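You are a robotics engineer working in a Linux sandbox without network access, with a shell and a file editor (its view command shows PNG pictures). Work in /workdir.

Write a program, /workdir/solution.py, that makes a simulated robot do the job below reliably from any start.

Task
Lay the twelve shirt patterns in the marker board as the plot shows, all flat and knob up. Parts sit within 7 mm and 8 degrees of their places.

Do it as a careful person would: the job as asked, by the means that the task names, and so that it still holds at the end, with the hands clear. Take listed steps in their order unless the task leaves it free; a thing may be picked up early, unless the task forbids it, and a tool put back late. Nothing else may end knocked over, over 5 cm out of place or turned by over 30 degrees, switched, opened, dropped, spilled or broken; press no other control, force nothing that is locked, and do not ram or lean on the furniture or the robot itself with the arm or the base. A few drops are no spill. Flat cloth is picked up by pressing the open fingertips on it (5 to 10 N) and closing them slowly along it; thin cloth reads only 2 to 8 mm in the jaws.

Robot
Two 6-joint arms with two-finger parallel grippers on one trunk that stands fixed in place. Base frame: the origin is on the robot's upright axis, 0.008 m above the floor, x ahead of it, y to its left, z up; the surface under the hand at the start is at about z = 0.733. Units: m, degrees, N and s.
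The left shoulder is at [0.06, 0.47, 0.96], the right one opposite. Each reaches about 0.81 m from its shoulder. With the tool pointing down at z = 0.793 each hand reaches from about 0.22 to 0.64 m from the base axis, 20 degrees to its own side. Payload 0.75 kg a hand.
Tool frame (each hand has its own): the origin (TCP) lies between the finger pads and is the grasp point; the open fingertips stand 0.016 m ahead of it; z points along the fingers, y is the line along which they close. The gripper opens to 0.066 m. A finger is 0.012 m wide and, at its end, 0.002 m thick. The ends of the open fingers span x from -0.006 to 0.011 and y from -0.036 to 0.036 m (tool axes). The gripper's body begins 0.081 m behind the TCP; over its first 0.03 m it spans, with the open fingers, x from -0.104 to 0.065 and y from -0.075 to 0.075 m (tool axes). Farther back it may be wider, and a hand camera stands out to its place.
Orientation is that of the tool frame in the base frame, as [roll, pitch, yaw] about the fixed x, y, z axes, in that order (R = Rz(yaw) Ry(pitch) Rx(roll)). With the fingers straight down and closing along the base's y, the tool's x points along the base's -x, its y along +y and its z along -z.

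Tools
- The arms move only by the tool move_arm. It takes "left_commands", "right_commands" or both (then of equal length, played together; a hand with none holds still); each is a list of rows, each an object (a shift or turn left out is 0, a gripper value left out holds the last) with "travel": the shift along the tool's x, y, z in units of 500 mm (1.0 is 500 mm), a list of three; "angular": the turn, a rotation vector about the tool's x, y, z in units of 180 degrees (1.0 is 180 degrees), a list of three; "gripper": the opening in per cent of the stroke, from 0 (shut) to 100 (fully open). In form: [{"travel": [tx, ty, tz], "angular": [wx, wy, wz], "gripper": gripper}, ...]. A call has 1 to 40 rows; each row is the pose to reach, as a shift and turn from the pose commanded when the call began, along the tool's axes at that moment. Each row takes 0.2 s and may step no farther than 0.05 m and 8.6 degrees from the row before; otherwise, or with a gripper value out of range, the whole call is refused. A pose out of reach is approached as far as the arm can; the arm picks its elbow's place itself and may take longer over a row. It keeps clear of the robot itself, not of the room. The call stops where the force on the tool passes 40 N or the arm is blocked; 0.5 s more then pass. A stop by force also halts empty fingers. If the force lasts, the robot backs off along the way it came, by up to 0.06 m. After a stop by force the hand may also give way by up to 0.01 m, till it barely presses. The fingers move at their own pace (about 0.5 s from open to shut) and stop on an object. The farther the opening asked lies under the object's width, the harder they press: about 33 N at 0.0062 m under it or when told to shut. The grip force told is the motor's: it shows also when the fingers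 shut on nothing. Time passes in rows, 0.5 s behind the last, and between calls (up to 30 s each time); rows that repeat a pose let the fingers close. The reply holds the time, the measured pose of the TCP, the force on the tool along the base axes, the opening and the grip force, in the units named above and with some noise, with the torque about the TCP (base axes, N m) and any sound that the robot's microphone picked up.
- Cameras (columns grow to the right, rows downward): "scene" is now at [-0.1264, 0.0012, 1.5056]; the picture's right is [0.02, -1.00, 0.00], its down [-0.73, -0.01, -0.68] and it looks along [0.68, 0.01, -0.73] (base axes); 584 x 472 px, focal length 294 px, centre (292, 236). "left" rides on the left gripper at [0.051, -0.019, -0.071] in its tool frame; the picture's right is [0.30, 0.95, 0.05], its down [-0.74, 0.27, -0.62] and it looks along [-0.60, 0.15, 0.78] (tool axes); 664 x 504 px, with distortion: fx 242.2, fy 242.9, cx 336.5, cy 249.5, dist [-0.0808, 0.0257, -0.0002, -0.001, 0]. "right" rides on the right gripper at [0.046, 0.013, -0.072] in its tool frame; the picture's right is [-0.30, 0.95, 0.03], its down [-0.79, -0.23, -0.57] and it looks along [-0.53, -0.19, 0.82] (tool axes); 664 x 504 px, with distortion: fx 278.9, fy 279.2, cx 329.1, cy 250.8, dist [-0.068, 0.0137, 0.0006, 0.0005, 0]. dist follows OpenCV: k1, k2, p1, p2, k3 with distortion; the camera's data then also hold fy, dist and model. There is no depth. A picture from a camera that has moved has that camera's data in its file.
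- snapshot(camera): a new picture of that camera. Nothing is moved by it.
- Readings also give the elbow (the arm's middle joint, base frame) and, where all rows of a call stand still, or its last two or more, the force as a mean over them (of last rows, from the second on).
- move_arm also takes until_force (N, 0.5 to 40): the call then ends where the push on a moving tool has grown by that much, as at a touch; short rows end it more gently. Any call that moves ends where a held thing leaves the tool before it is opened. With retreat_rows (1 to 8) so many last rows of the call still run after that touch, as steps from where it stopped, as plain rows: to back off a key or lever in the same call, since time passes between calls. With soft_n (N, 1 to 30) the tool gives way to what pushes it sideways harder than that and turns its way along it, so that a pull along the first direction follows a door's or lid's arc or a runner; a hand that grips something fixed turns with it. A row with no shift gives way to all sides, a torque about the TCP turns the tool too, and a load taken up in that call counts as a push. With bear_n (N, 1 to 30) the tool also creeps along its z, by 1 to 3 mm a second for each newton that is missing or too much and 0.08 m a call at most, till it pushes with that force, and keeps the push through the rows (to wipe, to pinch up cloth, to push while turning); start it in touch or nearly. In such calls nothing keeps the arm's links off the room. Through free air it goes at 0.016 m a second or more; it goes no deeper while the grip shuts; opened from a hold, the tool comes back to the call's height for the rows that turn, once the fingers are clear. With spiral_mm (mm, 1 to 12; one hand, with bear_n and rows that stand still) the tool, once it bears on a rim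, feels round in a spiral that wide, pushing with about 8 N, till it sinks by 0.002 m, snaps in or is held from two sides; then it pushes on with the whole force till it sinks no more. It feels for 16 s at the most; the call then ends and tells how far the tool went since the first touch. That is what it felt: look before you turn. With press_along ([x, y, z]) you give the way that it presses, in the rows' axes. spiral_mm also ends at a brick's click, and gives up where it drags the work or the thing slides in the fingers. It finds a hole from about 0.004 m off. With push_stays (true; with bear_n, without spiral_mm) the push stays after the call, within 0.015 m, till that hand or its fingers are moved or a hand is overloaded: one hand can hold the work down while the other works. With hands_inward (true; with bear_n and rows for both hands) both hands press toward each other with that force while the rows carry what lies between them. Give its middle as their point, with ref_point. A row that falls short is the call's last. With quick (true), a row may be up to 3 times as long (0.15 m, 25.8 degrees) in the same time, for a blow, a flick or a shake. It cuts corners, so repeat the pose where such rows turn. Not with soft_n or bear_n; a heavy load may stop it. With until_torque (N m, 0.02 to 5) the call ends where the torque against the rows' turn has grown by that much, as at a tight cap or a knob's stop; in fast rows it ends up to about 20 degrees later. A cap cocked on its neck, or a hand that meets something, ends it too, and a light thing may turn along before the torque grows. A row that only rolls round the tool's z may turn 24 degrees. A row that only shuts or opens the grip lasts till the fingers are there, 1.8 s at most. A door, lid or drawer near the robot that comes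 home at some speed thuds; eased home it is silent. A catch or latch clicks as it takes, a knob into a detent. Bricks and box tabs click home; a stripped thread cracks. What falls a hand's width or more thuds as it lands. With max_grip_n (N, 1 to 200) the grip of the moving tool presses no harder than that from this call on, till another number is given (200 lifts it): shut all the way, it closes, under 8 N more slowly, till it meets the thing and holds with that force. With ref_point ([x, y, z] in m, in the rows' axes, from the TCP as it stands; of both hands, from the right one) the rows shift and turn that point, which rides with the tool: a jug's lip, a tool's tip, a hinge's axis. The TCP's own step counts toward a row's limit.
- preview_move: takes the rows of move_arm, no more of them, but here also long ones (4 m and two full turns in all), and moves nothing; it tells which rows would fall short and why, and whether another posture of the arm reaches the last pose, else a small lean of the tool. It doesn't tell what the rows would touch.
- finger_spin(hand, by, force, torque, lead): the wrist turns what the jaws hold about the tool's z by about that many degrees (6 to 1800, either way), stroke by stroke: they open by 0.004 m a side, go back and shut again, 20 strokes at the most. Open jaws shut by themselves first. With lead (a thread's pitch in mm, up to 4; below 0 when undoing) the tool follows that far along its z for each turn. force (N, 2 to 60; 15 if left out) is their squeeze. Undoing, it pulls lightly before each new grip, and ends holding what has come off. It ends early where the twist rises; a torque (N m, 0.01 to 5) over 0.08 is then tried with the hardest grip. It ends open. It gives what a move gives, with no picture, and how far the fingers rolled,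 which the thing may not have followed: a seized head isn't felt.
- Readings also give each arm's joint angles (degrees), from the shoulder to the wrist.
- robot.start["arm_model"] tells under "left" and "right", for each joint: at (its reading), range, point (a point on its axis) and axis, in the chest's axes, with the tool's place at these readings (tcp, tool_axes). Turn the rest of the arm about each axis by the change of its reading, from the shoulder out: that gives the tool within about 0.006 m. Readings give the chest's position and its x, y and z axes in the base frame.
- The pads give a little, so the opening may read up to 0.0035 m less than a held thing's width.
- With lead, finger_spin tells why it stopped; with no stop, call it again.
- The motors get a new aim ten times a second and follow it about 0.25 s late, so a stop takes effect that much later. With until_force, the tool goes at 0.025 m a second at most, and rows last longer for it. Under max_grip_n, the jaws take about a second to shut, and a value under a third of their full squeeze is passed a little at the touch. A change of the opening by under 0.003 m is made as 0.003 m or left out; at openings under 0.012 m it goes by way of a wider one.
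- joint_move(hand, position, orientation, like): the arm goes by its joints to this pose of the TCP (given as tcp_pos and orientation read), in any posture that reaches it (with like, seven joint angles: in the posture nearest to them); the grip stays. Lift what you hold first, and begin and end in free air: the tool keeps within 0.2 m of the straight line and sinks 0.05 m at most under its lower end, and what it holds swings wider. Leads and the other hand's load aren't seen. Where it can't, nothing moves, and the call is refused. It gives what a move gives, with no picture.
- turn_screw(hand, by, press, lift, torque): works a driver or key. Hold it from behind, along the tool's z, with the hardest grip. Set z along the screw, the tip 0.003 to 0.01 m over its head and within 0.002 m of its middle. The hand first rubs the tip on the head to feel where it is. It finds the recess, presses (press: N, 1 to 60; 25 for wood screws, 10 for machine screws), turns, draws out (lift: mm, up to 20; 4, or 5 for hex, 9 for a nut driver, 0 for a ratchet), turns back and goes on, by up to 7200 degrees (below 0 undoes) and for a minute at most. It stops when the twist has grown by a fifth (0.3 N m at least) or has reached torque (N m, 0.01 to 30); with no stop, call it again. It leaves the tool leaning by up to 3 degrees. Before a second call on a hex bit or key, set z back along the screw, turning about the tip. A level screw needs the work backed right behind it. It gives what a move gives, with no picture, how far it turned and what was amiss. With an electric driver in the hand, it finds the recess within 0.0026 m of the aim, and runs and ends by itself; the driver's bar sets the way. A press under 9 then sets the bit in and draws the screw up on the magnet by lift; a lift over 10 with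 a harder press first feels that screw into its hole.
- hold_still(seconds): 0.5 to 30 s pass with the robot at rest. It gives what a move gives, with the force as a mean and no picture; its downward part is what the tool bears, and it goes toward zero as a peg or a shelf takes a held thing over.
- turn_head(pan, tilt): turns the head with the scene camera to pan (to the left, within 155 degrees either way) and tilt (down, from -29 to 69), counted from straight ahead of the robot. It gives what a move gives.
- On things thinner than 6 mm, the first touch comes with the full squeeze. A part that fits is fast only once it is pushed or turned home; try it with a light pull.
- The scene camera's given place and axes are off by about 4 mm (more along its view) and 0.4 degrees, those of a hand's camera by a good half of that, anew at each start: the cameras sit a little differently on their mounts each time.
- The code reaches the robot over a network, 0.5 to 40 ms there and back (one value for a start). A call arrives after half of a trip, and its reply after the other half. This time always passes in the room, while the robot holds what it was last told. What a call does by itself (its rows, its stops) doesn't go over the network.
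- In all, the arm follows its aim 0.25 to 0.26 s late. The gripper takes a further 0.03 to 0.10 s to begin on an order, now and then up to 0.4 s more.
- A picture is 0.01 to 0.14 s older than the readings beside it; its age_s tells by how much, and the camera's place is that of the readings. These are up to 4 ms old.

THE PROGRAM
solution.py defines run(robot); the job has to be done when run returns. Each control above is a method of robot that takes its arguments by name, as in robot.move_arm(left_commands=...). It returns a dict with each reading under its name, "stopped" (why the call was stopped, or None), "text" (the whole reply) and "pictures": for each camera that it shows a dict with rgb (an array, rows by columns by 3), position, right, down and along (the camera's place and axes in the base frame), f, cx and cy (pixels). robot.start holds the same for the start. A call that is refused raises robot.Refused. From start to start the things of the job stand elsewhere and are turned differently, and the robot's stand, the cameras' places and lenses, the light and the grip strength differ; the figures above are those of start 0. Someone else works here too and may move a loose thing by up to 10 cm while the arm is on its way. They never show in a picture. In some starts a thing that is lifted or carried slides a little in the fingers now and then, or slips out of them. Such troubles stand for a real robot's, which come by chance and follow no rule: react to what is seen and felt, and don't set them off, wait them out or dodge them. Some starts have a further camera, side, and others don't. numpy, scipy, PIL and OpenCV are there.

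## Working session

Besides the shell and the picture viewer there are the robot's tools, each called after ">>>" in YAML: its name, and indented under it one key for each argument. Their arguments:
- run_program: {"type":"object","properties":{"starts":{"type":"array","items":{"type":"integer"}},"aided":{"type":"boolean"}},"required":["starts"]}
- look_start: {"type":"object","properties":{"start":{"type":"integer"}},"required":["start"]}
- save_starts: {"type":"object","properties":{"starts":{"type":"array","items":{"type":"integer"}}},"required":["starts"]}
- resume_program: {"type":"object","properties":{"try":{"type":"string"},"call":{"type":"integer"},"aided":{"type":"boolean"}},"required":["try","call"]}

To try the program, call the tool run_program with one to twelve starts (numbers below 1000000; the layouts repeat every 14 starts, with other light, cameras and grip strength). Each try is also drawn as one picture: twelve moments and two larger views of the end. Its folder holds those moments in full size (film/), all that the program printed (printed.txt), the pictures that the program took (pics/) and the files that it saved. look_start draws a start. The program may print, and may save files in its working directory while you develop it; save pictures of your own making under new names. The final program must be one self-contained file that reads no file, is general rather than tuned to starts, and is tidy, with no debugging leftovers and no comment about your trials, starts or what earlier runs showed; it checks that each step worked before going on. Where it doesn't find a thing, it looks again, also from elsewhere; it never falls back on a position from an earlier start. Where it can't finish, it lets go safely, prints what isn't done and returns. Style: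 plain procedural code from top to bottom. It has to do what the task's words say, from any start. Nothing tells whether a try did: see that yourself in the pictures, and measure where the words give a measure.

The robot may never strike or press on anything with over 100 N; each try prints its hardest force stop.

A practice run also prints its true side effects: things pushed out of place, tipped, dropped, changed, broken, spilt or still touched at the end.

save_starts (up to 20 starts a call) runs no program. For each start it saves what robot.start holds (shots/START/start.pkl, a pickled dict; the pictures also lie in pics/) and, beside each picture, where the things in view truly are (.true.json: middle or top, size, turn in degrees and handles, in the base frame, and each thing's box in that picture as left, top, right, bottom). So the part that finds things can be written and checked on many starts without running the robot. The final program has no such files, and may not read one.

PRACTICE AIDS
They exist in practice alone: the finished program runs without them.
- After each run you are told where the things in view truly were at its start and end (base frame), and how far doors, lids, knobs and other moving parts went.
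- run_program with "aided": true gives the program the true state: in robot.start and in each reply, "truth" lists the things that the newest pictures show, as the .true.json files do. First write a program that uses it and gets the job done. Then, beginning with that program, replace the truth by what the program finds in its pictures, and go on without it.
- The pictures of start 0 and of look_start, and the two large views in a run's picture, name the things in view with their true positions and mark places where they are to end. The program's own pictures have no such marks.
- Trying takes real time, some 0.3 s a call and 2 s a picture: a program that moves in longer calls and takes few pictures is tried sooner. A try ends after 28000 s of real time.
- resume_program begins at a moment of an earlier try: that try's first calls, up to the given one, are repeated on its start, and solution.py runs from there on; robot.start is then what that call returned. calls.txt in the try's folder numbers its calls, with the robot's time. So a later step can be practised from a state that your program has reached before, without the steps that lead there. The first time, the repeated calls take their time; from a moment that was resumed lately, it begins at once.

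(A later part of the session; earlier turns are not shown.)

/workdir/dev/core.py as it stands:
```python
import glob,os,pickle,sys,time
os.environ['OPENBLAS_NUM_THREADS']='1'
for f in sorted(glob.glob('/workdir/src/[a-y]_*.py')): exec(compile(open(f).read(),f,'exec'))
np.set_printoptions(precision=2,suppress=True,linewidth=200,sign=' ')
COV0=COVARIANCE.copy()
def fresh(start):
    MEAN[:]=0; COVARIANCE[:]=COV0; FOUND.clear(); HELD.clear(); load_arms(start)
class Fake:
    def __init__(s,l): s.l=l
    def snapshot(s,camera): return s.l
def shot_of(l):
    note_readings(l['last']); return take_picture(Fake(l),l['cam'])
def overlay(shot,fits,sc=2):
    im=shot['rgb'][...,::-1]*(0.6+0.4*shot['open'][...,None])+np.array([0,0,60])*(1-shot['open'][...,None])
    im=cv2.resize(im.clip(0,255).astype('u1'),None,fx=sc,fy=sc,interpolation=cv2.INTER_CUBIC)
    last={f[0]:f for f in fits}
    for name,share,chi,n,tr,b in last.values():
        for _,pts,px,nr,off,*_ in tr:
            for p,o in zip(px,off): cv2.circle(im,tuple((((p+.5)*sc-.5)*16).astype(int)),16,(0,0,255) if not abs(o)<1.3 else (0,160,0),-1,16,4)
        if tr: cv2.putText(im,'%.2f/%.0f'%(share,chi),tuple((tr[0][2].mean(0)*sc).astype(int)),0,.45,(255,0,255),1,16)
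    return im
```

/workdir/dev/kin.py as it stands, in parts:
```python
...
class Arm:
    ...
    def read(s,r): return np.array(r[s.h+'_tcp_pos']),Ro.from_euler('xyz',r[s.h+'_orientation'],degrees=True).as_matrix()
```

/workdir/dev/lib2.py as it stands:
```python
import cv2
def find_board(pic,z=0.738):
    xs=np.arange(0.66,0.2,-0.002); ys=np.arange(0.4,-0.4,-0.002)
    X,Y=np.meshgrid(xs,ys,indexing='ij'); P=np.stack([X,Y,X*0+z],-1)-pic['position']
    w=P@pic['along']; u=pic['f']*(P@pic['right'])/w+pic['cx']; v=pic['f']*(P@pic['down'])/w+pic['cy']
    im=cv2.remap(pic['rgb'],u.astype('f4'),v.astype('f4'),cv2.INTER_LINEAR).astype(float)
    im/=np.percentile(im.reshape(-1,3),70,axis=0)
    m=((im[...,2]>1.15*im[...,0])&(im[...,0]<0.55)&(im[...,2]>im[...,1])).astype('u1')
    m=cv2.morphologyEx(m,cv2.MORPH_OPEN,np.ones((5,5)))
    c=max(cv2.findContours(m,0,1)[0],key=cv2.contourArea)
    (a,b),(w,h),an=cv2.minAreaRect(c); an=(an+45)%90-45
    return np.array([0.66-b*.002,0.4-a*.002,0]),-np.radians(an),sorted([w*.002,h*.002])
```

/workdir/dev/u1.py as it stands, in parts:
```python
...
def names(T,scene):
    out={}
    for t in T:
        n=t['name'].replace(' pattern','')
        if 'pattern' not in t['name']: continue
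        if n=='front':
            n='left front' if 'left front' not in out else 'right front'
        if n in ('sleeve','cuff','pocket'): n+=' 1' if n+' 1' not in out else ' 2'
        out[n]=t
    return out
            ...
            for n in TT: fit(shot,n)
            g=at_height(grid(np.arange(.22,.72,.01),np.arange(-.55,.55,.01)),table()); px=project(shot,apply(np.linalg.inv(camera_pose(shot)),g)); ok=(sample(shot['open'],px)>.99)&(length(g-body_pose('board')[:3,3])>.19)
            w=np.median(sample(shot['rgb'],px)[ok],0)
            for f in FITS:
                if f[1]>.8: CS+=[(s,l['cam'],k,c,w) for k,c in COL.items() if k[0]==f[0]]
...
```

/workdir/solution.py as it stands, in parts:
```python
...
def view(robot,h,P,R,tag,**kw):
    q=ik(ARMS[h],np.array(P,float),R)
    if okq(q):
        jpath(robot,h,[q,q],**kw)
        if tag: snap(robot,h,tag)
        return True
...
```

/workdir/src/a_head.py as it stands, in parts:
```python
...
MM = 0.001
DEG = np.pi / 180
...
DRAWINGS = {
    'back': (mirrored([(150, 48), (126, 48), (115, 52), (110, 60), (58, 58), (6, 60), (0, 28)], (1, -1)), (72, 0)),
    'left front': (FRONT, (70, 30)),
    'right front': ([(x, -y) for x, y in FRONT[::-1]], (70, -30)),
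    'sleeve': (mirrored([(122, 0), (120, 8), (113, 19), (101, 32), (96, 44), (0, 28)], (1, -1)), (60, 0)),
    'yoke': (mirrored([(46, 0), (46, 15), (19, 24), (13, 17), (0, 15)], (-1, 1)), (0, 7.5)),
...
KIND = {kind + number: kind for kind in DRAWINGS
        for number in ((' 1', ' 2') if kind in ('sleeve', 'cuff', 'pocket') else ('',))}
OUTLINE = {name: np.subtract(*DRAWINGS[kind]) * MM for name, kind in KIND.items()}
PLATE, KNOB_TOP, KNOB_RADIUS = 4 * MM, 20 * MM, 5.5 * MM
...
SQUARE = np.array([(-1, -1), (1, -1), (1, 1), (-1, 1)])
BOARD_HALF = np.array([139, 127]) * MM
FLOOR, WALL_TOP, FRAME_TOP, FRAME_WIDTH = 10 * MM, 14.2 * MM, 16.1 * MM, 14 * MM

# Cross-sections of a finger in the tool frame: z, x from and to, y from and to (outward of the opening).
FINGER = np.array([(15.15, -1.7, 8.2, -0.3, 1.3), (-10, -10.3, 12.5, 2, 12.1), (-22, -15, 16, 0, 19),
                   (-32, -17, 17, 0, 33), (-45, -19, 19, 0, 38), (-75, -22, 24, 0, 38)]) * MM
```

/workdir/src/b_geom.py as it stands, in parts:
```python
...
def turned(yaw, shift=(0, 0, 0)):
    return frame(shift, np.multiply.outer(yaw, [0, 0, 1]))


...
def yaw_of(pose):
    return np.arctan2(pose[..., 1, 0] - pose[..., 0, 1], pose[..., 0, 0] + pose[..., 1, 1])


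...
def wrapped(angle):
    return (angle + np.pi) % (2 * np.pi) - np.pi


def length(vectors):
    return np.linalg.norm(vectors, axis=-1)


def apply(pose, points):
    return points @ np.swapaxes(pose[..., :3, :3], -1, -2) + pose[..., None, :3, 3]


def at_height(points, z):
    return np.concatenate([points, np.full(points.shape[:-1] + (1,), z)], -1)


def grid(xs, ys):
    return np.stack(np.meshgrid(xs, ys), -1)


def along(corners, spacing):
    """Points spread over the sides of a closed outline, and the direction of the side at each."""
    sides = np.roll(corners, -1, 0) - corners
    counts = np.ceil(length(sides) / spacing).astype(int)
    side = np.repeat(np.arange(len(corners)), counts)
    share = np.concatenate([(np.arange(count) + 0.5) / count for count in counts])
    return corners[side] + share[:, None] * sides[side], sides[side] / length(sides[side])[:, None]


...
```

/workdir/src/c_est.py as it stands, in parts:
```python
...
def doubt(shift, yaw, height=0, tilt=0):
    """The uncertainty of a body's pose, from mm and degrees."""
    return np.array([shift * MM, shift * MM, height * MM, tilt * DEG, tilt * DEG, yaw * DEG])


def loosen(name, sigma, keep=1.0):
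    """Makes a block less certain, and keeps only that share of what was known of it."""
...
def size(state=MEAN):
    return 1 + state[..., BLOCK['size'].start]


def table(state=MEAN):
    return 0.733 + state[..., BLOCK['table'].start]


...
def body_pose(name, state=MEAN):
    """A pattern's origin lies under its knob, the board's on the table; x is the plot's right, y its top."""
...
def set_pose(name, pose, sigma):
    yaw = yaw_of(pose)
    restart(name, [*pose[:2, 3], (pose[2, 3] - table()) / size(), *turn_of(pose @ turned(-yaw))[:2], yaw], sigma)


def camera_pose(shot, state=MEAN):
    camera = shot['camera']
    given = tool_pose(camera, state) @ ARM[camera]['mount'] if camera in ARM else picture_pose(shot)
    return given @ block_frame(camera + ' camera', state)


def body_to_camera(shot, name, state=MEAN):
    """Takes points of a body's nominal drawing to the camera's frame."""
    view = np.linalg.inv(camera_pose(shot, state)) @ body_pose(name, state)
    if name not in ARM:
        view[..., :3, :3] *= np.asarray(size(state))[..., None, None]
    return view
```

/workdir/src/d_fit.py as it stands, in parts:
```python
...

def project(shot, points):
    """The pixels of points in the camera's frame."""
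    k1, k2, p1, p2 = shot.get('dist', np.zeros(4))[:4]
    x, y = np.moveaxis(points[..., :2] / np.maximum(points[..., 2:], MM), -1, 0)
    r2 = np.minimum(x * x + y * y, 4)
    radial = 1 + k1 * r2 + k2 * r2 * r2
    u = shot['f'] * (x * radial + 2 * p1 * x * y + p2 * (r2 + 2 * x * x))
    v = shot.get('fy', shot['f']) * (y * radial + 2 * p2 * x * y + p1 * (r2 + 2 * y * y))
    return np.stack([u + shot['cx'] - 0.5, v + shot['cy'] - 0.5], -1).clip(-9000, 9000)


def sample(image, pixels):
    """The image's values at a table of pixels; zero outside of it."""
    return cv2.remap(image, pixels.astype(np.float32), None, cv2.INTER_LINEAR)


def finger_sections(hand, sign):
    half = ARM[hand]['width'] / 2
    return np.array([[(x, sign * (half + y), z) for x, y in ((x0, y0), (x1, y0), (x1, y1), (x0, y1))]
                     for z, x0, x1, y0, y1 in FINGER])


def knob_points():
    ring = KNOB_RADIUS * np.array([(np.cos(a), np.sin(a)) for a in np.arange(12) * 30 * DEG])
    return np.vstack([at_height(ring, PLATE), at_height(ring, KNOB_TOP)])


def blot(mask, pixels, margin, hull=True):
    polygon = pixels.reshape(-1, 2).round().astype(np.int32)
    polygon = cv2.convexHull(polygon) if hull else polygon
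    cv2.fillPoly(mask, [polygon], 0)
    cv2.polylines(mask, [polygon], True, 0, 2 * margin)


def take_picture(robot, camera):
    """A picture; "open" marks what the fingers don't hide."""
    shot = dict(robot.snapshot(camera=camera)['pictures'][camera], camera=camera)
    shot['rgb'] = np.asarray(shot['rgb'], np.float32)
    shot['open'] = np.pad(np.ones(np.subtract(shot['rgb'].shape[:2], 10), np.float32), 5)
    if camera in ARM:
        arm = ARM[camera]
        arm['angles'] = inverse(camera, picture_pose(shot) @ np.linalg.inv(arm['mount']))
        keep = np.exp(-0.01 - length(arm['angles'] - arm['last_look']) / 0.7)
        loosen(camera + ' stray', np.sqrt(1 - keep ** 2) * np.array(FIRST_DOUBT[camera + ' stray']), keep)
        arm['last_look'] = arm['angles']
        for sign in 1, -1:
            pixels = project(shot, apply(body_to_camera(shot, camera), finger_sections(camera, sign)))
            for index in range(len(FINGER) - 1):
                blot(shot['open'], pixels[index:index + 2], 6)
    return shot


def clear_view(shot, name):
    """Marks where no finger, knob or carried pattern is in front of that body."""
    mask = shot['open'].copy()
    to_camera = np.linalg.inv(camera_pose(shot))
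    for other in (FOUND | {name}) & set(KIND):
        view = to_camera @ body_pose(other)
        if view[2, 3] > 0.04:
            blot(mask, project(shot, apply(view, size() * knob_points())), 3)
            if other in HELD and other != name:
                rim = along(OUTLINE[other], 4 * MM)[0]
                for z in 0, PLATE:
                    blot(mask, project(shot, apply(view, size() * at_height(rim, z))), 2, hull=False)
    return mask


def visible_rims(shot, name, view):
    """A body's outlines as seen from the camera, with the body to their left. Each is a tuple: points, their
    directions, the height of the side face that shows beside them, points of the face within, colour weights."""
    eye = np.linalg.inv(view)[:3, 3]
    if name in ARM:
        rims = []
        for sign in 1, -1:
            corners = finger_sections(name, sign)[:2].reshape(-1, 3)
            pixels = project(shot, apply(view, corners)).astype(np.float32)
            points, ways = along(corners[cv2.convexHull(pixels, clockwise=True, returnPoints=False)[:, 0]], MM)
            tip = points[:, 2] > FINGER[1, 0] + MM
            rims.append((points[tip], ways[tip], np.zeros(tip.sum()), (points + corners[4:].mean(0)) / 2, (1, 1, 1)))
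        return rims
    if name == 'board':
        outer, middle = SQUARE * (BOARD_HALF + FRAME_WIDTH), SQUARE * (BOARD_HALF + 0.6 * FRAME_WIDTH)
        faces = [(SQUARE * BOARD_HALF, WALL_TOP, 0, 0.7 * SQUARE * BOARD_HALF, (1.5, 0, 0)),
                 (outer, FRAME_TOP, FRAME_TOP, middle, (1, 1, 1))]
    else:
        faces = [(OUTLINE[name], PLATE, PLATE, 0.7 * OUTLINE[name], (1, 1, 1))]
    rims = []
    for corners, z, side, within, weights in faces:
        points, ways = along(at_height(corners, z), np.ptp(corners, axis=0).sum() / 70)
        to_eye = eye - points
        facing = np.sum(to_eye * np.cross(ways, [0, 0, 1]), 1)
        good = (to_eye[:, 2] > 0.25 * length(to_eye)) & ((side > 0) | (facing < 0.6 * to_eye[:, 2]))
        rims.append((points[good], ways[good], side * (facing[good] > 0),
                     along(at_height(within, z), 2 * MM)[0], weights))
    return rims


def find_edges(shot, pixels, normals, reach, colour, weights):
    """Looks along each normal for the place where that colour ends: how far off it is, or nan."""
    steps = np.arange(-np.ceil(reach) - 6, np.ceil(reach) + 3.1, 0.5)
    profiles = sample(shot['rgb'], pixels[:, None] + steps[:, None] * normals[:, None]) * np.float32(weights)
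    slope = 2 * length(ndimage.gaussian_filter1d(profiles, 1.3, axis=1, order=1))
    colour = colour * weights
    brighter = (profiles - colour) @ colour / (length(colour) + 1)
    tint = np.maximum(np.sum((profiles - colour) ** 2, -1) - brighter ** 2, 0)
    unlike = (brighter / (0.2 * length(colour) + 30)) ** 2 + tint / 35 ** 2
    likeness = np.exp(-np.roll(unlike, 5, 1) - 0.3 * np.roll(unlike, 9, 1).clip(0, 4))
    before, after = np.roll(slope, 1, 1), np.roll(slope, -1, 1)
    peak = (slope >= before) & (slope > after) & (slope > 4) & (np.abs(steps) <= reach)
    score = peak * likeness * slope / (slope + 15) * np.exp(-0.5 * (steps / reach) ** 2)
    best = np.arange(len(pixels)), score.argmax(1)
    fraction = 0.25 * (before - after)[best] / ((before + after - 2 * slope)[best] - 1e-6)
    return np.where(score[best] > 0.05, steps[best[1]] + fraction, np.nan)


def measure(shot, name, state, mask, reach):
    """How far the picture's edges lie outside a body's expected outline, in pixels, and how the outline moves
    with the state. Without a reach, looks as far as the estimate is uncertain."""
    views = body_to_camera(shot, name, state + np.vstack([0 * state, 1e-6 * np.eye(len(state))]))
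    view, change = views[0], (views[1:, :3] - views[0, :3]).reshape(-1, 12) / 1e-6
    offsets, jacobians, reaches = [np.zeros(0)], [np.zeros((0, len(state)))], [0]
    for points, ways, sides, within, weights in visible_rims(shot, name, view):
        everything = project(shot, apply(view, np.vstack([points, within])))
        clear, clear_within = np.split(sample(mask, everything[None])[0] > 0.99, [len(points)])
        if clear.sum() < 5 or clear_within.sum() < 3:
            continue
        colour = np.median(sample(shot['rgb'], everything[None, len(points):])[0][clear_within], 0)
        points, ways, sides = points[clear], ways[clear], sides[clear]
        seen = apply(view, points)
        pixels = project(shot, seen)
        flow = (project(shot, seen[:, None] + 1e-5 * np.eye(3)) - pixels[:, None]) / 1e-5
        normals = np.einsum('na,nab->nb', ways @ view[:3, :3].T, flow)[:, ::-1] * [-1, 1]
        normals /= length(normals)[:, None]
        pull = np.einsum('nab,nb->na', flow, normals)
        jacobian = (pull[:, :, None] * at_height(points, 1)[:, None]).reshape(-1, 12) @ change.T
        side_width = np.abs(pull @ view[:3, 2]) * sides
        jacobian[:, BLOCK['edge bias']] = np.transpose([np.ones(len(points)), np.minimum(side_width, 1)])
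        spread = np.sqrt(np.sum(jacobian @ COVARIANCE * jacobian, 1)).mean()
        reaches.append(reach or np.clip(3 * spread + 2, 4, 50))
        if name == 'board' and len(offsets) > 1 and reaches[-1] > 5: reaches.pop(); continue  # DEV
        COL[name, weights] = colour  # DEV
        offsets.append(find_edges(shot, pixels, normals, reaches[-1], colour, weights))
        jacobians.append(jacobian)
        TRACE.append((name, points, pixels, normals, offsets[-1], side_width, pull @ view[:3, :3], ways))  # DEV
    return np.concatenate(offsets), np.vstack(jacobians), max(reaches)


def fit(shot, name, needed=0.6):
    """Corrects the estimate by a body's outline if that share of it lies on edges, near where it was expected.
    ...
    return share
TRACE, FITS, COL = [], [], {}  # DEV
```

```bash
cd /workdir/src && python3 - <<'E'
s=open('a_head.py').read()
s=s[:s.index("# Cross-sections of a finger")]+'''# Cross-sections of a finger in the tool frame: z, x from and to, y from and to (outward of the opening).
FINGER = np.array([(15.15, -1.7, 8.2, -0.3, 1.3), (-10, -10.3, 12.5, 2, 12.1), (-22, -14, 14, 2, 20),
                   (-30, -15, 15, 2, 33), (-45, -17, 20, 2, 36), (-75, -20, 22, 3, 36)]) * MM

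# Hue (degrees), saturation and brightness (the table's is 1), each from and to.
COLOURS = {
    'back': (30, 75, 0.35, 1, 0.6, 9), 'left front': (-28, 16, 0.3, 1, 0.5, 9),
    'right front': (6, 38, 0.46, 1, 0.6, 9), 'sleeve': (95, 165, 0.18, 1, 0.4, 9),
    'yoke': (0, 360, 0, 0.22, 0.7, 9), 'collar': (240, 300, 0.2, 1, 0.45, 9),
    'collar stand': (-50, 10, 0.13, 0.55, 0.6, 9), 'cuff': (160, 204, 0.3, 1, 0.35, 9),
    'pocket': (190, 230, 0.25, 1, 0.75, 9), 'floor': (200, 250, 0.17, 1, 0.15, 0.85),
    'wood': (10, 60, 0.17, 0.6, 0.5, 9), 'brass': (25, 75, 0.28, 1, 0.3, 9), 'finger': (0, 360, 0, 1, 0, 0.6),
}
GREY = 150  # pictures are balanced so that the table has this value

'''
open('a_head.py','w').write(s)
s=open('d_fit.py').read()
s=s.replace('''def finger_sections(''','''def has_colour(rgb, colour):
    hue, saturation, value = np.moveaxis(cv2.cvtColor(rgb, cv2.COLOR_RGB2HSV), -1, 0)
    first, last, palest, deepest, darkest, brightest = COLOURS[colour]
    return (((hue - first) % 360 <= last - first) & (palest <= saturation) & (saturation <= deepest)
            & (darkest * GREY < value) & (value < brightest * GREY))


def seen_at(shot, points):
    """What the picture shows at a table of points in the room, and which of them are in view."""
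    seen = apply(np.linalg.inv(camera_pose(shot)), points)
    pixels = project(shot, seen)
    return sample(shot['rgb'], pixels), (sample(shot['open'], pixels) > 0.99) & (seen[..., 2] > 0.02)


def finger_sections(''')
s=s.replace('''                blot(shot['open'], pixels[index:index + 2], 6)
''','''                blot(shot['open'], pixels[index:index + 2], 5)
    if camera not in WHITE:
        rgb, in_view = seen_at(shot, at_height(table_grid(0.01), table()))
        rgb = rgb[in_view]
        WHITE[camera] = np.median(rgb[rgb.min(1) >= np.percentile(rgb.min(1), 40)], 0)
    shot['rgb'] = shot['rgb'] * (GREY / WHITE[camera])
''')
s=s.replace("def project(","WHITE = {}  # camera: the table's colour in its pictures\n\n\ndef project(")
s=s.replace('''    """Marks where no finger, knob or carried pattern is in front of that body."""''','''    """Marks where no finger, knob or pattern is in the way of that body."""''')
s=s.replace('''            if other in HELD and other != name:''','''            if name == 'board' or (other in HELD and other != name):''').replace("at_height(rim, z))), 2, hull=False)","at_height(rim, z))), 4, hull=False)")
s=s.replace("points of the face within, colour weights.","points of the face within, and its colour.")
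s=s.replace("(points + corners[4:].mean(0)) / 2, (1, 1, 1)))","(points + corners[4:].mean(0)) / 2, 'finger'))").replace("0.7 * SQUARE * BOARD_HALF, (1.5, 0, 0))","0.85 * SQUARE * BOARD_HALF, 'floor')").replace("middle, (1, 1, 1))]","middle, 'wood')]").replace("0.7 * OUTLINE[name], (1, 1, 1))]","0.7 * OUTLINE[name], KIND[name])]")
s=s.replace("within, weights in faces","within, colour in faces").replace("2 * MM)[0], weights))","2 * MM)[0], colour))").replace("np.ptp(corners, axis=0).sum() / 70)","min(np.ptp(corners, axis=0).sum() / 70, 3 * MM))")
s=s.replace("within, weights in visible_rims","within, colour in visible_rims")
s=s.replace('''        if clear.sum() < 5 or clear_within.sum() < 3:
            continue
        colour = np.median(sample(shot['rgb'], everything[None, len(points):])[0][clear_within], 0)
''','''        face = sample(shot['rgb'], everything[None, len(points):])
        face = face[has_colour(face, colour) & clear_within]
        there = len(face) > 0.2 * clear_within.sum()
        if clear.sum() < 5 or clear_within.sum() < 3 or (name == 'board' and not there):
            continue
''')
s=s.replace('''        if name == 'board' and len(offsets) > 1 and reaches[-1] > 5: reaches.pop(); continue  # DEV
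        COL[name, weights] = colour  # DEV
        offsets.append(find_edges(shot, pixels, normals, reaches[-1], colour, weights))
''','''        channels = (1.5, 0, 0) if colour == 'floor' else (1, 1, 1)
        offsets.append(find_edges(shot, pixels, normals, reaches[-1], np.median(face, 0), channels) if there
                       else np.full(len(points), np.nan))
''').replace("reach, colour, weights):","reach, colour, channels):").replace("np.float32(weights)","np.float32(channels)").replace("colour = colour * weights","colour = colour * channels").replace("TRACE, FITS, COL = [], [], {}","TRACE, FITS = [], []")
open('d_fit.py','w').write(s)
s=open('b_geom.py').read()
s=s.replace('''def along(''','''def table_grid(spacing):
    """Points over all of the table that the arms can reach."""
    return grid(np.arange(0.12, 0.86, spacing), np.arange(-0.74, 0.74, spacing))


def along(''')
open('b_geom.py','w').write(s)
E
cat > e_find.py <<'E'

# ---------------------------------------------------------------- finding things

def blobs(mask):
    """The outlines of a mask's patches, the largest first."""
    mask = cv2.morphologyEx(mask.astype(np.uint8), cv2.MORPH_OPEN, np.ones((3, 3)))
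    return sorted(cv2.findContours(mask, cv2.RETR_EXTERNAL, cv2.CHAIN_APPROX_NONE)[0], key=cv2.contourArea)[::-1]


def edge_field(rgb):
    """Edge strength from 0 to 1 as complex numbers, at twice the angle of the edge."""
    gradient = (ndimage.gaussian_filter(rgb, (1.2, 1.2, 0), order=(0, 1, 0))
                + 1j * ndimage.gaussian_filter(rgb, (1.2, 1.2, 0), order=(1, 0, 0)))
    return -np.sum(gradient ** 2, -1) / (np.sum(np.abs(gradient) ** 2, -1) + 4 ** 2)


def best_match(field, name, spots, yaws, knob_shift=(0, 0)):
    """Where in a plan view of one pixel per nominal mm the pattern lies best: score, knob's pixel and yaw."""
    def agreement(points, ways):
        columns, rows = np.moveaxis((spots[:, None] + points).round().astype(int), -1, 0)
        values = field[rows.clip(0, field.shape[0] - 1), columns.clip(0, field.shape[1] - 1)]
        return (values @ (ways @ [1, -1j]) ** 2).real / len(points)

    spots = spots.reshape(-1, 2)
    ring, ring_ways = along(knob_points()[:12, :2] / MM, 9)
    points, ways = along(OUTLINE[name] / MM, np.ptp(OUTLINE[name], axis=0).sum() / MM / 40)
    scores = np.array([agreement(points @ turn.T, ways @ turn.T) for turn in turned(yaws)[:, :2, :2]])
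    scores = 0.8 * scores + 0.2 * agreement(ring + knob_shift, ring_ways)
    yaw, spot = np.unravel_index(scores.argmax(), scores.shape)
    return scores.max(), spots[spot], yaws[yaw]


def find_board(shot):
    points = table_grid(2 * MM)
    rgb, in_view = seen_at(shot, at_height(points, table() + WALL_TOP))
    for blob in blobs(has_colour(rgb, 'floor') & in_view)[:3]:
        centre, sides, angle = cv2.minAreaRect(blob)
        if np.allclose(np.sort(sides) * MM, np.sort(BOARD_HALF), rtol=0.2):
            yaw = ((angle + 45) % 90 - 135) * DEG
            set_pose('board', turned(yaw, [*(points[0, 0] + 2 * MM * np.array(centre)), table()]), doubt(12, 3))
            if fit(shot, 'board', 0.5):
                return True
    return False


def find_pattern(shot, name):
    """Seeks a pattern anywhere in the picture: by its colour, or by its knob if it is as white as the table."""
    points = table_grid(2 * MM)
    eye = camera_pose(shot)[:3, 3]
    if 'plan' not in shot:
        shot['plan'] = seen_at(shot, at_height(points, table() + PLATE))
    rgb, in_view = shot['plan']
    by_knob = KIND[name] == 'yoke'
    mask = has_colour(rgb, 'brass' if by_knob else KIND[name]) & in_view
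    mask = (mask & (length(points - eye[:2]) < 1.7 * (eye[2] - table()))).astype(np.uint8)
    for other in FOUND - {name} - set(HELD):
        if by_knob or KIND[other] == KIND[name]:
            rim = onto_level(eye, apply(body_pose(other), size() * at_height(OUTLINE[other], PLATE)), table() + PLATE)
            blot(mask, (rim - points[0, 0]) / (2 * MM), 1, hull=False)
    area = 180 if by_knob else cv2.contourArea(np.float32(OUTLINE[name] / MM))
    matches = []
    for blob in blobs(mask):
        moments = cv2.moments(blob)
        if not (0.1 if by_knob else 0.3) < 4 * moments['m00'] / area < 2.5:
            continue
        seed = np.r_[points[0, 0] + 2 * MM * np.array([moments['m10'], moments['m01']]) / moments['m00'], table() + PLATE]
        ground = ground_under(seed)
        seed = onto_level(eye, seed, ground + (0.014 if by_knob else PLATE))
        window = grid(np.arange(-130, 131), np.arange(-130, 131))
        near, near_in_view = seen_at(shot, at_height(seed + window * MM * size(), ground + PLATE))
        field = edge_field(near) * near_in_view
        knob_shift = (onto_level(eye, np.r_[seed, ground + KNOB_TOP * size()], ground + PLATE) - seed) / MM / size()
        span = np.arange(-30, 31, 2)
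        _, spot, yaw = best_match(field, name, 130 + grid(span, span), np.arange(0, 360, 3) * DEG, knob_shift)
        span = np.arange(-2, 2.1, 0.5)
        score, spot, yaw = best_match(field, name, spot + grid(span, span), yaw + span * DEG, knob_shift)
        matches.append((score, turned(yaw, [*(seed + (spot - 130) * MM * size()), ground])))
    score, pose = max(matches, key=lambda match: match[0], default=(0, None))
    FINDS.append((name, score, pose))  # DEV
    if score < 0.45:
        return False
    set_pose(name, pose, doubt(3, 3))
    FOUND.discard(name)
    if fit(shot, name, 0.7):
        FOUND.add(name)
    return name in FOUND
FINDS = []  # DEV


def onto_level(eye, points, z):
    """Where the rays from the eye through the points meet that height."""
    return eye[:2] + (points - eye)[..., :2] * (z - eye[2]) / (points - eye)[..., 2:]


def in_board(points):
    """Points of the room in the board's nominal drawing."""
    board = body_pose('board')
    return (points[..., :2] - board[:2, 3]) @ board[:2, :2] / size()


def ground_under(point):
    return table() + FLOOR * size() * np.all(np.abs(in_board(point)) < BOARD_HALF, -1)


def find_plot(shot):
    """Points in line with the plot's corners, counter-clockwise from its lower left, or None."""
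    wall = np.roll(at_height(grid(np.arange(0.6, -0.6, -MM), np.arange(0.55, 1.2, MM)), 0.8), 1, -1)
    rgb, in_view = seen_at(shot, wall)
    for blob in blobs((np.ptp(rgb, axis=-1) > 0.22 * rgb.max(-1)) & in_view)[:4]:
        within = cv2.fillPoly(np.zeros(in_view.shape, np.uint8), [blob], 1) > 0
        hull = cv2.convexHull(blob)
        corners = cv2.approxPolyDP(hull, 0.04 * cv2.arcLength(hull, True), True)[:, 0]
        shares = [has_colour(rgb[within][None], kind).mean() for kind in ('back', 'sleeve', 'left front')]
        if len(corners) != 4 or min(shares) < 0.05:
            continue
        corners = np.roll(corners, -corners.sum(1).argmin(), 0)
        lines = []
        for start, end in zip(corners, np.roll(corners, -1, 0)):
            share = (blob[:, 0] - start) @ [1, 1j] / ((end - start) @ [1, 1j])
            side = blob[(np.abs(share.real - 0.5) <= 0.5) & (np.abs(share.imag) < 0.04)]
            dx, dy, x, y = cv2.fitLine(side, cv2.DIST_L1, 0, 0.01, 0.001).ravel()
            lines.append(np.cross([x, y, 1], [dx, dy, 0]))
        crossings = np.cross(np.roll(lines, 1, 0), lines)
        return wall[0, 0] + crossings[:, :2] / crossings[:, 2:] @ [[0, -MM, 0], [0, 0, MM]]
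    return None


def read_plot(shot):
    """Each pattern's place as a pose in the board's nominal drawing, or None if the picture doesn't show them all."""
    corners = find_plot(shot)
    if corners is None:
        return None
    half = (BOARD_HALF / MM + 5).round()
    sheet = grid(np.arange(-half[0], half[0] + 1), np.arange(-half[1], half[1] + 1))
    warp = cv2.getPerspectiveTransform(np.float32(SQUARE * BOARD_HALF / MM), np.float32(corners[:, 1:]))
    points = np.roll(at_height(cv2.perspectiveTransform(sheet, warp), corners[0, 0]), 1, -1)
    rgb = seen_at(shot, points)[0]
    PLOTS.append(rgb)  # DEV
    field, free, places = edge_field(rgb), np.ones(sheet.shape[:2], np.uint8), {}
    for name in KIND:
        spots = 2 * np.argwhere(free[::2, ::2])[:, ::-1]
        _, spot, yaw = best_match(field, name, spots, np.arange(4) * 90 * DEG)
        span = np.arange(-2, 2.1, 0.25)
        score, spot, yaw = best_match(field, name, spot + grid(span, span), np.array([yaw]))
        FINDS.append((name, score, spot))  # DEV
        if score < 0.5:
            return None
        places[name] = turned(yaw, [*((spot - half) * MM), FLOOR])
        blot(free, apply(places[name], at_height(OUTLINE[name], 0))[:, :2] / MM + half, 1, hull=False)
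    return places
PLOTS = []  # DEV

E
cd ../dev && python3 - <<'E'
s=open('u1.py').read()
s='\n'.join(l for l in s.split('\n') if not any(k in l for k in ('g=at_height(grid','w=np.median(sample','for f in FITS:','CS+=')))
open('u1.py','w').write(s)
s=open('core.py').read().replace("FOUND.clear();","FOUND.clear(); WHITE.clear();")
open('core.py','w').write(s)
E
python3 u1.py 0 2 5 11 | grep -v "^back\|^left f\|^sleeve \|^pocket 2\|^cuff 2\|^collar  \|^\["
cat > u5.py <<'E'
from u1 import *
for s in (0,2,5,11):
    L=pickle.load(open(f'../runs/006_start{s}/log.pkl','rb')); fresh(pickle.load(open(f'../shots/{s}/start.pkl','rb'))); S=[l for l in L if 'cam' in l]
    M,C=pickle.load(open(f'state{s}.pkl','rb')); MEAN[:]=M; T={n:body_pose(n) for n in KIND}; R={k:[] for k in DRAWINGS}; t0=time.time(); k=0
    for i,l in enumerate(S):
        if 'survey' in l['tag'] or ('piece' in l['tag'] and i%2) or i==0 or i%5==0:
            MEAN[:]=M; COVARIANCE[:]=C; FOUND.clear(); shot=shot_of(l); k+=1
            if i==0: print('board',find_board(shot),'plot',onto_level(camera_pose(shot)[:3,3],find_plot(shot),table()+.01)[:2].ravel()); MEAN[:]=M; COVARIANCE[:]=C
            for n in KIND:
                ok=find_pattern(shot,n); _,sc,p=FINDS[-1]
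                if p is not None:
                    e=min((length((p-T[m])[:2,3])*1e3,abs(wrapped((yaw_of(p)-yaw_of(T[m]))*(2 if 'cuff' in n else 1)))/DEG) for m in KIND if KIND[m]==KIND[n])
                    R[KIND[n]].append((sc,ok,e[0]<6 and e[1]<12,i,e))
    print(s,(time.time()-t0)/k)
    for k,v in R.items(): print('%-13s'%k,'good',' '.join('%d%s'%(x[0]*100,'' if x[1] else 'x') for x in sorted(v) if x[2]),'| wrong',' '.join('%d%s'%(x[0]*100,'!!(%d %.0f %.0f)'%(x[3],*x[4]) if x[1] else '') for x in sorted(v) if not x[2] and x[0]>.3))
E
python3 u5.py
```

```text
0 scene 0.8617021276595744 0.9459880839096013 0.94 0.7247490935978094 [0.733, 0.751]
fingers 0.8769230769230769 [-2.54  1.01  4.57  1.39 -0.66 -1.54]
0.79/1 0.89/0 0.88/0 0.81/0 0.93/0 0.90/0 0.87/0 0.88/1 0.84/1 0.86/0 0.96/1 0.92/0 0.98/0 0.88/1 0.80/1 0.93/0 
 [ 0.08  0.16  0.23 -0.13  0.26 -1.25] 0.9379569647321473 0.7342543655528837
fingers 0.9153846153846154 [-1.42  1.82  0.8   1.03 -1.16  2.36]
0.88/9 0.93/2 0.86/2 0.91/0 0.85/1 0.93/0 0.89/1 0.91/1 0.97/2 0.83/1 0.95/1 0.91/2 0.95/2 
 [-1.18 -0.49  0.58  4.53 -0.37 -5.83] 0.936460798360001 0.734963535052009
right front   [ 0.21  4.31  2.26] 0.5 8 [ 0.89  0.96  1.  ]
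yoke          [ 0.65  2.7   2.26] -0.1 5 [ 0.98  0.98  0.99]
collar stand  [ 1.31  5.59  2.26] 0.2 9 [ 0.93  0.93  0.97]
cuff 1        [-2.17  1.41  2.26] 0.0 10 [ 0.55  0.87  0.98]
pocket 1      [-0.62  1.02  2.26] 0.3 9 [ 0.92  0.95  0.97]
0.9376447900295041 0.94 0.7342587569467603 t 7.1568028926849365
2 scene 0.8861911987860395 0.962358008216915 0.9333333333333335 0.7233602458645815 [0.736, 0.755]
fingers 0.9384615384615385 [ 0.7   1.28  4.9   2.17  0.69 -1.73]
0.80/4 0.35/7 0.59/2 0.46/5 0.78/3 0.52/8 0.54/5 0.36/24 0.49/4 0.60/1 0.79/11 0.07/7 0.39/8 0.60/9 0.44/6 
 [ 0.52 -0.11  0.92 -1.57 -2.63  0.73] 0.9313468380422405 0.7408657398479493
fingers 0.9384615384615385 [-1.27  0.8   0.08  1.58 -1.23 -1.23]
0.82/7 0.90/6 0.92/1 0.79/2 0.88/3 0.90/1 0.88/5 0.88/1 0.79/1 0.92/1 0.99/2 0.93/3 0.93/7 0.76/1 0.80/1 0.89/0 
 [ 0.25  0.16 -0.07 -4.4   1.01 -0.66] 0.9323988870515441 0.7382890800897078
right front   [-0.09 -5.06 -0.63] -1.7 9 [ 0.04  0.05  0.22]
yoke          [ 2.49 -2.74 -0.63] -1.4 6 [ 0.18  0.73  0.97]
collar stand  [ 0.    0.   -0.63] 0.0 8 [ 0.  0.  0.]
cuff 1        [ 4.77 -2.26 -0.63] 0.5 5 [ 0.    0.68  0.91]
pocket 1      [ 5.87 -1.68 -0.63] -1.4 7 [ 0.    0.21  0.94]
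0.9363823138509044 0.9333333333333335 0.7353655779423777 t 7.213781356811523
5 scene 0.839095744680851 0.9718285139007105 0.96 0.7267400541299386 [0.737, 0.756]
fingers 0.9230769230769231 [ 3.43  0.54  2.13  1.21  1.06  1.86]
0.64/3 0.74/4 0.63/1 0.56/3 0.43/1 0.52/0 0.71/0 1.00/5 0.31/0 0.79/2 0.66/1 0.68/2 
 [ 0.85 -0.17  0.01 -2.81 -0.24  1.05] 0.9281357762470536 0.7396954648181975
fingers 0.9615384615384616 [-2.61  0.77  0.87  1.62 -1.77 -0.32]
0.91/5 0.85/5 0.72/10 0.81/9 0.85/3 0.89/2 0.86/1 0.88/1 0.73/2 0.84/4 0.91/1 0.98/2 0.98/3 0.82/2 0.70/0 0.97/1 
 [ 0.76  1.    0.04 -1.83  1.46 -1.93] 0.9451964455606989 0.7368579848208076
right front   [-4.73 -3.29  1.38] -0.7 6 [ 0.81  0.87  0.98]
yoke          [-3.61 -4.62  1.38] -0.1 10 [ 0.93  0.98  1.  ]
collar stand  [-3.79 -3.16  1.38] -0.9 7 [ 0.97  0.99  0.99]
cuff 1        [-0.51 -7.54  1.38] -0.4 7 [ 0.45  0.59  0.86]
pocket 1      [-1.11 -5.38  1.38] -0.2 6 [ 0.96  0.96  0.99]
0.9582946949108562 0.96 0.7383832893593831 t 6.687923192977905
11 scene 0.8239757207890743 1.0199451988427215 1.0 0.7269356458735953 [0.73, 0.75]
fingers 0.9384615384615385 [ 0.07  0.25 -1.23  1.85  0.97 -0.94]
0.83/2 0.92/2 0.86/4 0.82/4 0.93/0 0.94/2 0.90/10 0.86/2 0.80/1 0.92/2 0.99/3 0.83/1 0.90/2 0.72/2 0.99/6 0.86/4 
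 [ 0.24 -0.16 -0.02 -1.88 -2.94 -1.98] 0.998134724613045 0.730413991744143
fingers 0.9692307692307692 [ 0.38  2.32  2.04  1.33 -0.88  1.77]
0.80/4 0.86/2 0.77/1 0.86/1 0.96/2 0.81/1 0.86/1 0.93/1 
 [-0.74  0.35 -0.5   0.24  1.19 -1.04] 0.9981107219142697 0.7304440311078206
right front   [ 1.31 -1.87 -0.32] -0.1 6 [ 0.98  0.99  1.  ]
yoke          [ 1.38 -4.48 -0.32] -0.5 9 [ 0.98  0.99  1.  ]
collar stand  [-1.65 -5.47 -0.32] -0.4 8 [ 0.88  0.9   0.94]
cuff 1        [ 5.21 -4.81 -0.32] -0.5 9 [ 0.71  0.93  0.99]
pocket 1      [ 7.69 -1.32 -0.32] -0.6 9 [ 0.84  0.94  0.98]
1.0006056319065866 1.0 0.7296847438481809 t 6.415680885314941
board (array([ 0.44,  0.06,  0.  ]), np.float64(-0.08673834111079695), [0.23216737365722656, 0.25547071838378904]) plot [ 0.68  0.35  0.68  0.05]
0 0.9816208124160767
back          good 64 71 74 84 87 87 | wrong 
left front    good 49 61x 81 96 | wrong 
right front   good 27x 39x 50 57 62 83 83 88 88 | wrong 30 56
sleeve        good 37x 39x 39x 48 49 59 65 69 73 83 84 85 87 91 91 91 | wrong 
yoke          good 58 79 | wrong 30 35 36 37 40 41 41 45 45 47 48 49 49 50 54!!(60 554 25) 59
collar        good 61 73 74 78 86 | wrong 37
collar stand  good 36x 53 58 60 63 | wrong 42 64!!(37 9 1)
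cuff          good 44x 44x 64 66 | wrong 38 38
pocket        good 61 63 66 67 69 77 78 80 82 | wrong 64 64
board (array([ 0.46, -0.01,  0.  ]), np.float64(0.14189708446300242), [0.23532516479492188, 0.25738690185546875]) plot [ 0.66  0.21  0.72 -0.06]
2 1.1572207689285279
back          good 46 62 71 85 88 | wrong 34
left front    good 67 83 90 93 | wrong 47!!(40 484 70) 52 54 58
right front   good 69 73 92 | wrong 42 74!!(0 9 1) 78!!(40 10 0)
sleeve        good 50 59 59 70 72 74 78 90 92 92 92 92 | wrong 34 34 70!!(0 7 1)
yoke          good 79 83 84 86 | wrong 32 33 33 40 43 44 45 45 47 48 49 49 50 51 52 53 54 63
collar        good 51 65 67 72 77 80 | wrong 44
collar stand  good  | wrong 42 48 51 53!!(36 45 178)
cuff          good 67 73 81 | wrong 
pocket        good 34x 34x 57 66 71 73 83 85 86 | wrong 48 48 53
board (array([ 0.45, -0.08,  0.  ]), np.float64(0.03656906335036855), [0.23425791931152345, 0.26087423706054685]) plot [ 0.67  0.12  0.71 -0.14]
5 0.9403789735609486
back          good 53 56 60 62 73 88x | wrong 69!!(0 7 1)
left front    good 27x 47 67 81 82 82 85 93 94 | wrong 
right front   good 64 69 70 72 76 | wrong 34 87!!(0 9 1)
sleeve        good 64 69 78 81 82 83 91 91 | wrong 30
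yoke          good 63 72 76 82 85 92 | wrong 35 36 36 42 46 47 48 50 52 53 54 56
collar        good 49 | wrong 34 41 44 76!!(0 11 1)
collar stand  good 41x 49 | wrong 43 54 54!!(31 38 179) 58 58!!(33 37 179) 58!!(32 38 180)
cuff          good 48 66 67 67 69 72 73 73 76 | wrong 38 38
pocket        good 52 65 65 67 71 78 83 84 85 86 88 | wrong 62 62
board (array([ 0.5,  0.1,  0. ]), np.float64(0.03446902767278657), [0.2511610870361328, 0.2756292724609375]) plot [ 0.76  0.3   0.74  0.02]
11 1.0281522520657242
back          good 37x 51 52 53 59 62 63 69 75 85 | wrong 
left front    good 41x 62 62 75 79 84 86 | wrong 
right front   good 27x 78 86 86 90 | wrong 
sleeve        good 32x 34x 51 56 58 60 62 67 75 77 80 83 92 94 95 | wrong 30 30 32 32
yoke          good 42x 61 65 71 72 74 81 81 | wrong 31 39 40 40 43 46 49 51 55 56 57
collar        good 65 77x | wrong 48 65!!(1 11 1) 71!!(31 6 2)
collar stand  good 46 51 52 | wrong 31 34 35 51 53!!(55 41 180)
cuff          good 47 52 62 63 64 75 76 78 80 81 82 | wrong 46!!(21 3 13)
pocket        good 55 57x 57x 58 61 62 63 73 75 79 | wrong 
```

```bash
cd /workdir/src && python3 - <<'E'
s=open('d_fit.py').read()
s=s.replace('''        reaches.append(reach or np.clip(3 * spread + 2, 4, 50))
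''','''        if colour == 'wood' and (reach or 3 * spread + 2) > 8:  # from afar, the ruler on the frame would mislead
            continue
        reaches.append(reach or np.clip(3 * spread + 2, 4, 50))
''')
open('d_fit.py','w').write(s)
E
cd ../dev; python3 u1.py 0 2 5 11 | grep "^0\.\|^yoke"; cat > u6.py <<'E'
from u1 import *
ims=[]
for s in (0,2,5,11):
    L=pickle.load(open(f'../runs/006_start{s}/log.pkl','rb')); fresh(pickle.load(open(f'../shots/{s}/start.pkl','rb'))); S=[l for l in L if 'cam' in l]
    M,C=pickle.load(open(f'state{s}.pkl','rb')); MEAN[:]=M; COVARIANCE[:]=C
    for n in ('collar stand','collar','pocket 1','cuff 1','yoke'):
        l=[l for l in S if l['tag']=='snap piece '+KIND[n]+' pattern']; l=l[min(1,len(l)-1)]; shot=shot_of(l); loosen(n,doubt(2,2)); fit(shot,n); v=body_to_camera(shot,n)
        c=project(shot,v[:3,3]); o=(c-40).astype(int); im=cv2.warpAffine(shot['rgb'][...,::-1].clip(0,255).astype('u1'),np.array([[4.,0,-4*o[0]],[0,4,-4*o[1]]]),(320,320),flags=cv2.INTER_CUBIC)
        for p in project(shot,apply(v,np.vstack([knob_points(),at_height(OUTLINE[n],PLATE)]))): cv2.circle(im,tuple(((p-o)*64).astype(int)),20,(0,0,255),-1,16,4)
        ims.append(im)
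cv2.imwrite('a.png',np.vstack([np.hstack(ims[i:i+5]) for i in range(0,20,5)]))
E
python3 u6.py
```

```text
0.79/1 0.89/0 0.88/0 0.80/0 0.93/0 0.90/0 0.87/0 0.88/1 0.84/1 0.86/0 0.97/1 0.92/0 0.98/0 0.88/1 0.80/1 0.93/0 
0.88/9 0.93/2 0.86/2 0.91/0 0.85/1 0.93/0 0.89/1 0.92/1 0.97/2 0.83/1 0.96/1 0.91/2 0.95/2 
yoke          [ 0.69  2.74  2.18] -0.1 5 [ 0.98  0.98  0.99]
0.9376932183609341 0.94 0.7341799671142607 t 7.28552508354187
0.91/2 0.92/2 0.80/1 0.94/0 0.88/0 0.90/1 0.88/0 0.82/1 0.90/0 1.00/1 1.00/0 1.00/0 0.72/1 1.00/0 0.82/1 
0.81/6 0.90/5 0.92/1 0.79/3 0.89/3 0.89/1 0.88/5 0.88/1 0.79/1 0.92/1 0.99/1 0.92/4 0.93/7 0.76/1 0.80/1 0.88/0 
yoke          [ 4.37 -1.98 -0.07] -0.5 7 [ 0.96  0.97  0.99]
0.9359412264732253 0.9333333333333335 0.7359268380478513 t 7.3762733936309814
0.91/2 0.91/0 0.88/1 0.91/0 0.88/1 0.89/0 0.90/0 1.00/1 1.00/1 1.00/1 0.99/1 0.87/1 
0.91/3 0.85/1 0.81/3 0.81/4 0.85/1 0.89/2 0.85/1 0.87/1 0.73/2 0.84/1 0.91/0 0.98/0 0.97/2 0.79/14 0.70/1 0.98/1 
yoke          [-2.41 -1.27 -1.23] 0.3 10 [ 0.98  0.99  1.  ]
0.9637960270692053 0.96 0.7357650720080777 t 7.214228391647339
0.83/2 0.92/2 0.86/4 0.82/4 0.93/0 0.94/2 0.90/10 0.86/2 0.80/1 0.92/2 0.99/3 0.81/1 0.89/2 0.72/2 0.99/6 0.86/4 
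0.81/3 0.86/3 0.77/1 0.88/1 0.97/2 0.81/1 0.86/1 0.93/1 
yoke          [ 1.37 -4.52 -0.41] -0.5 9 [ 0.97  0.98  1.  ]
```

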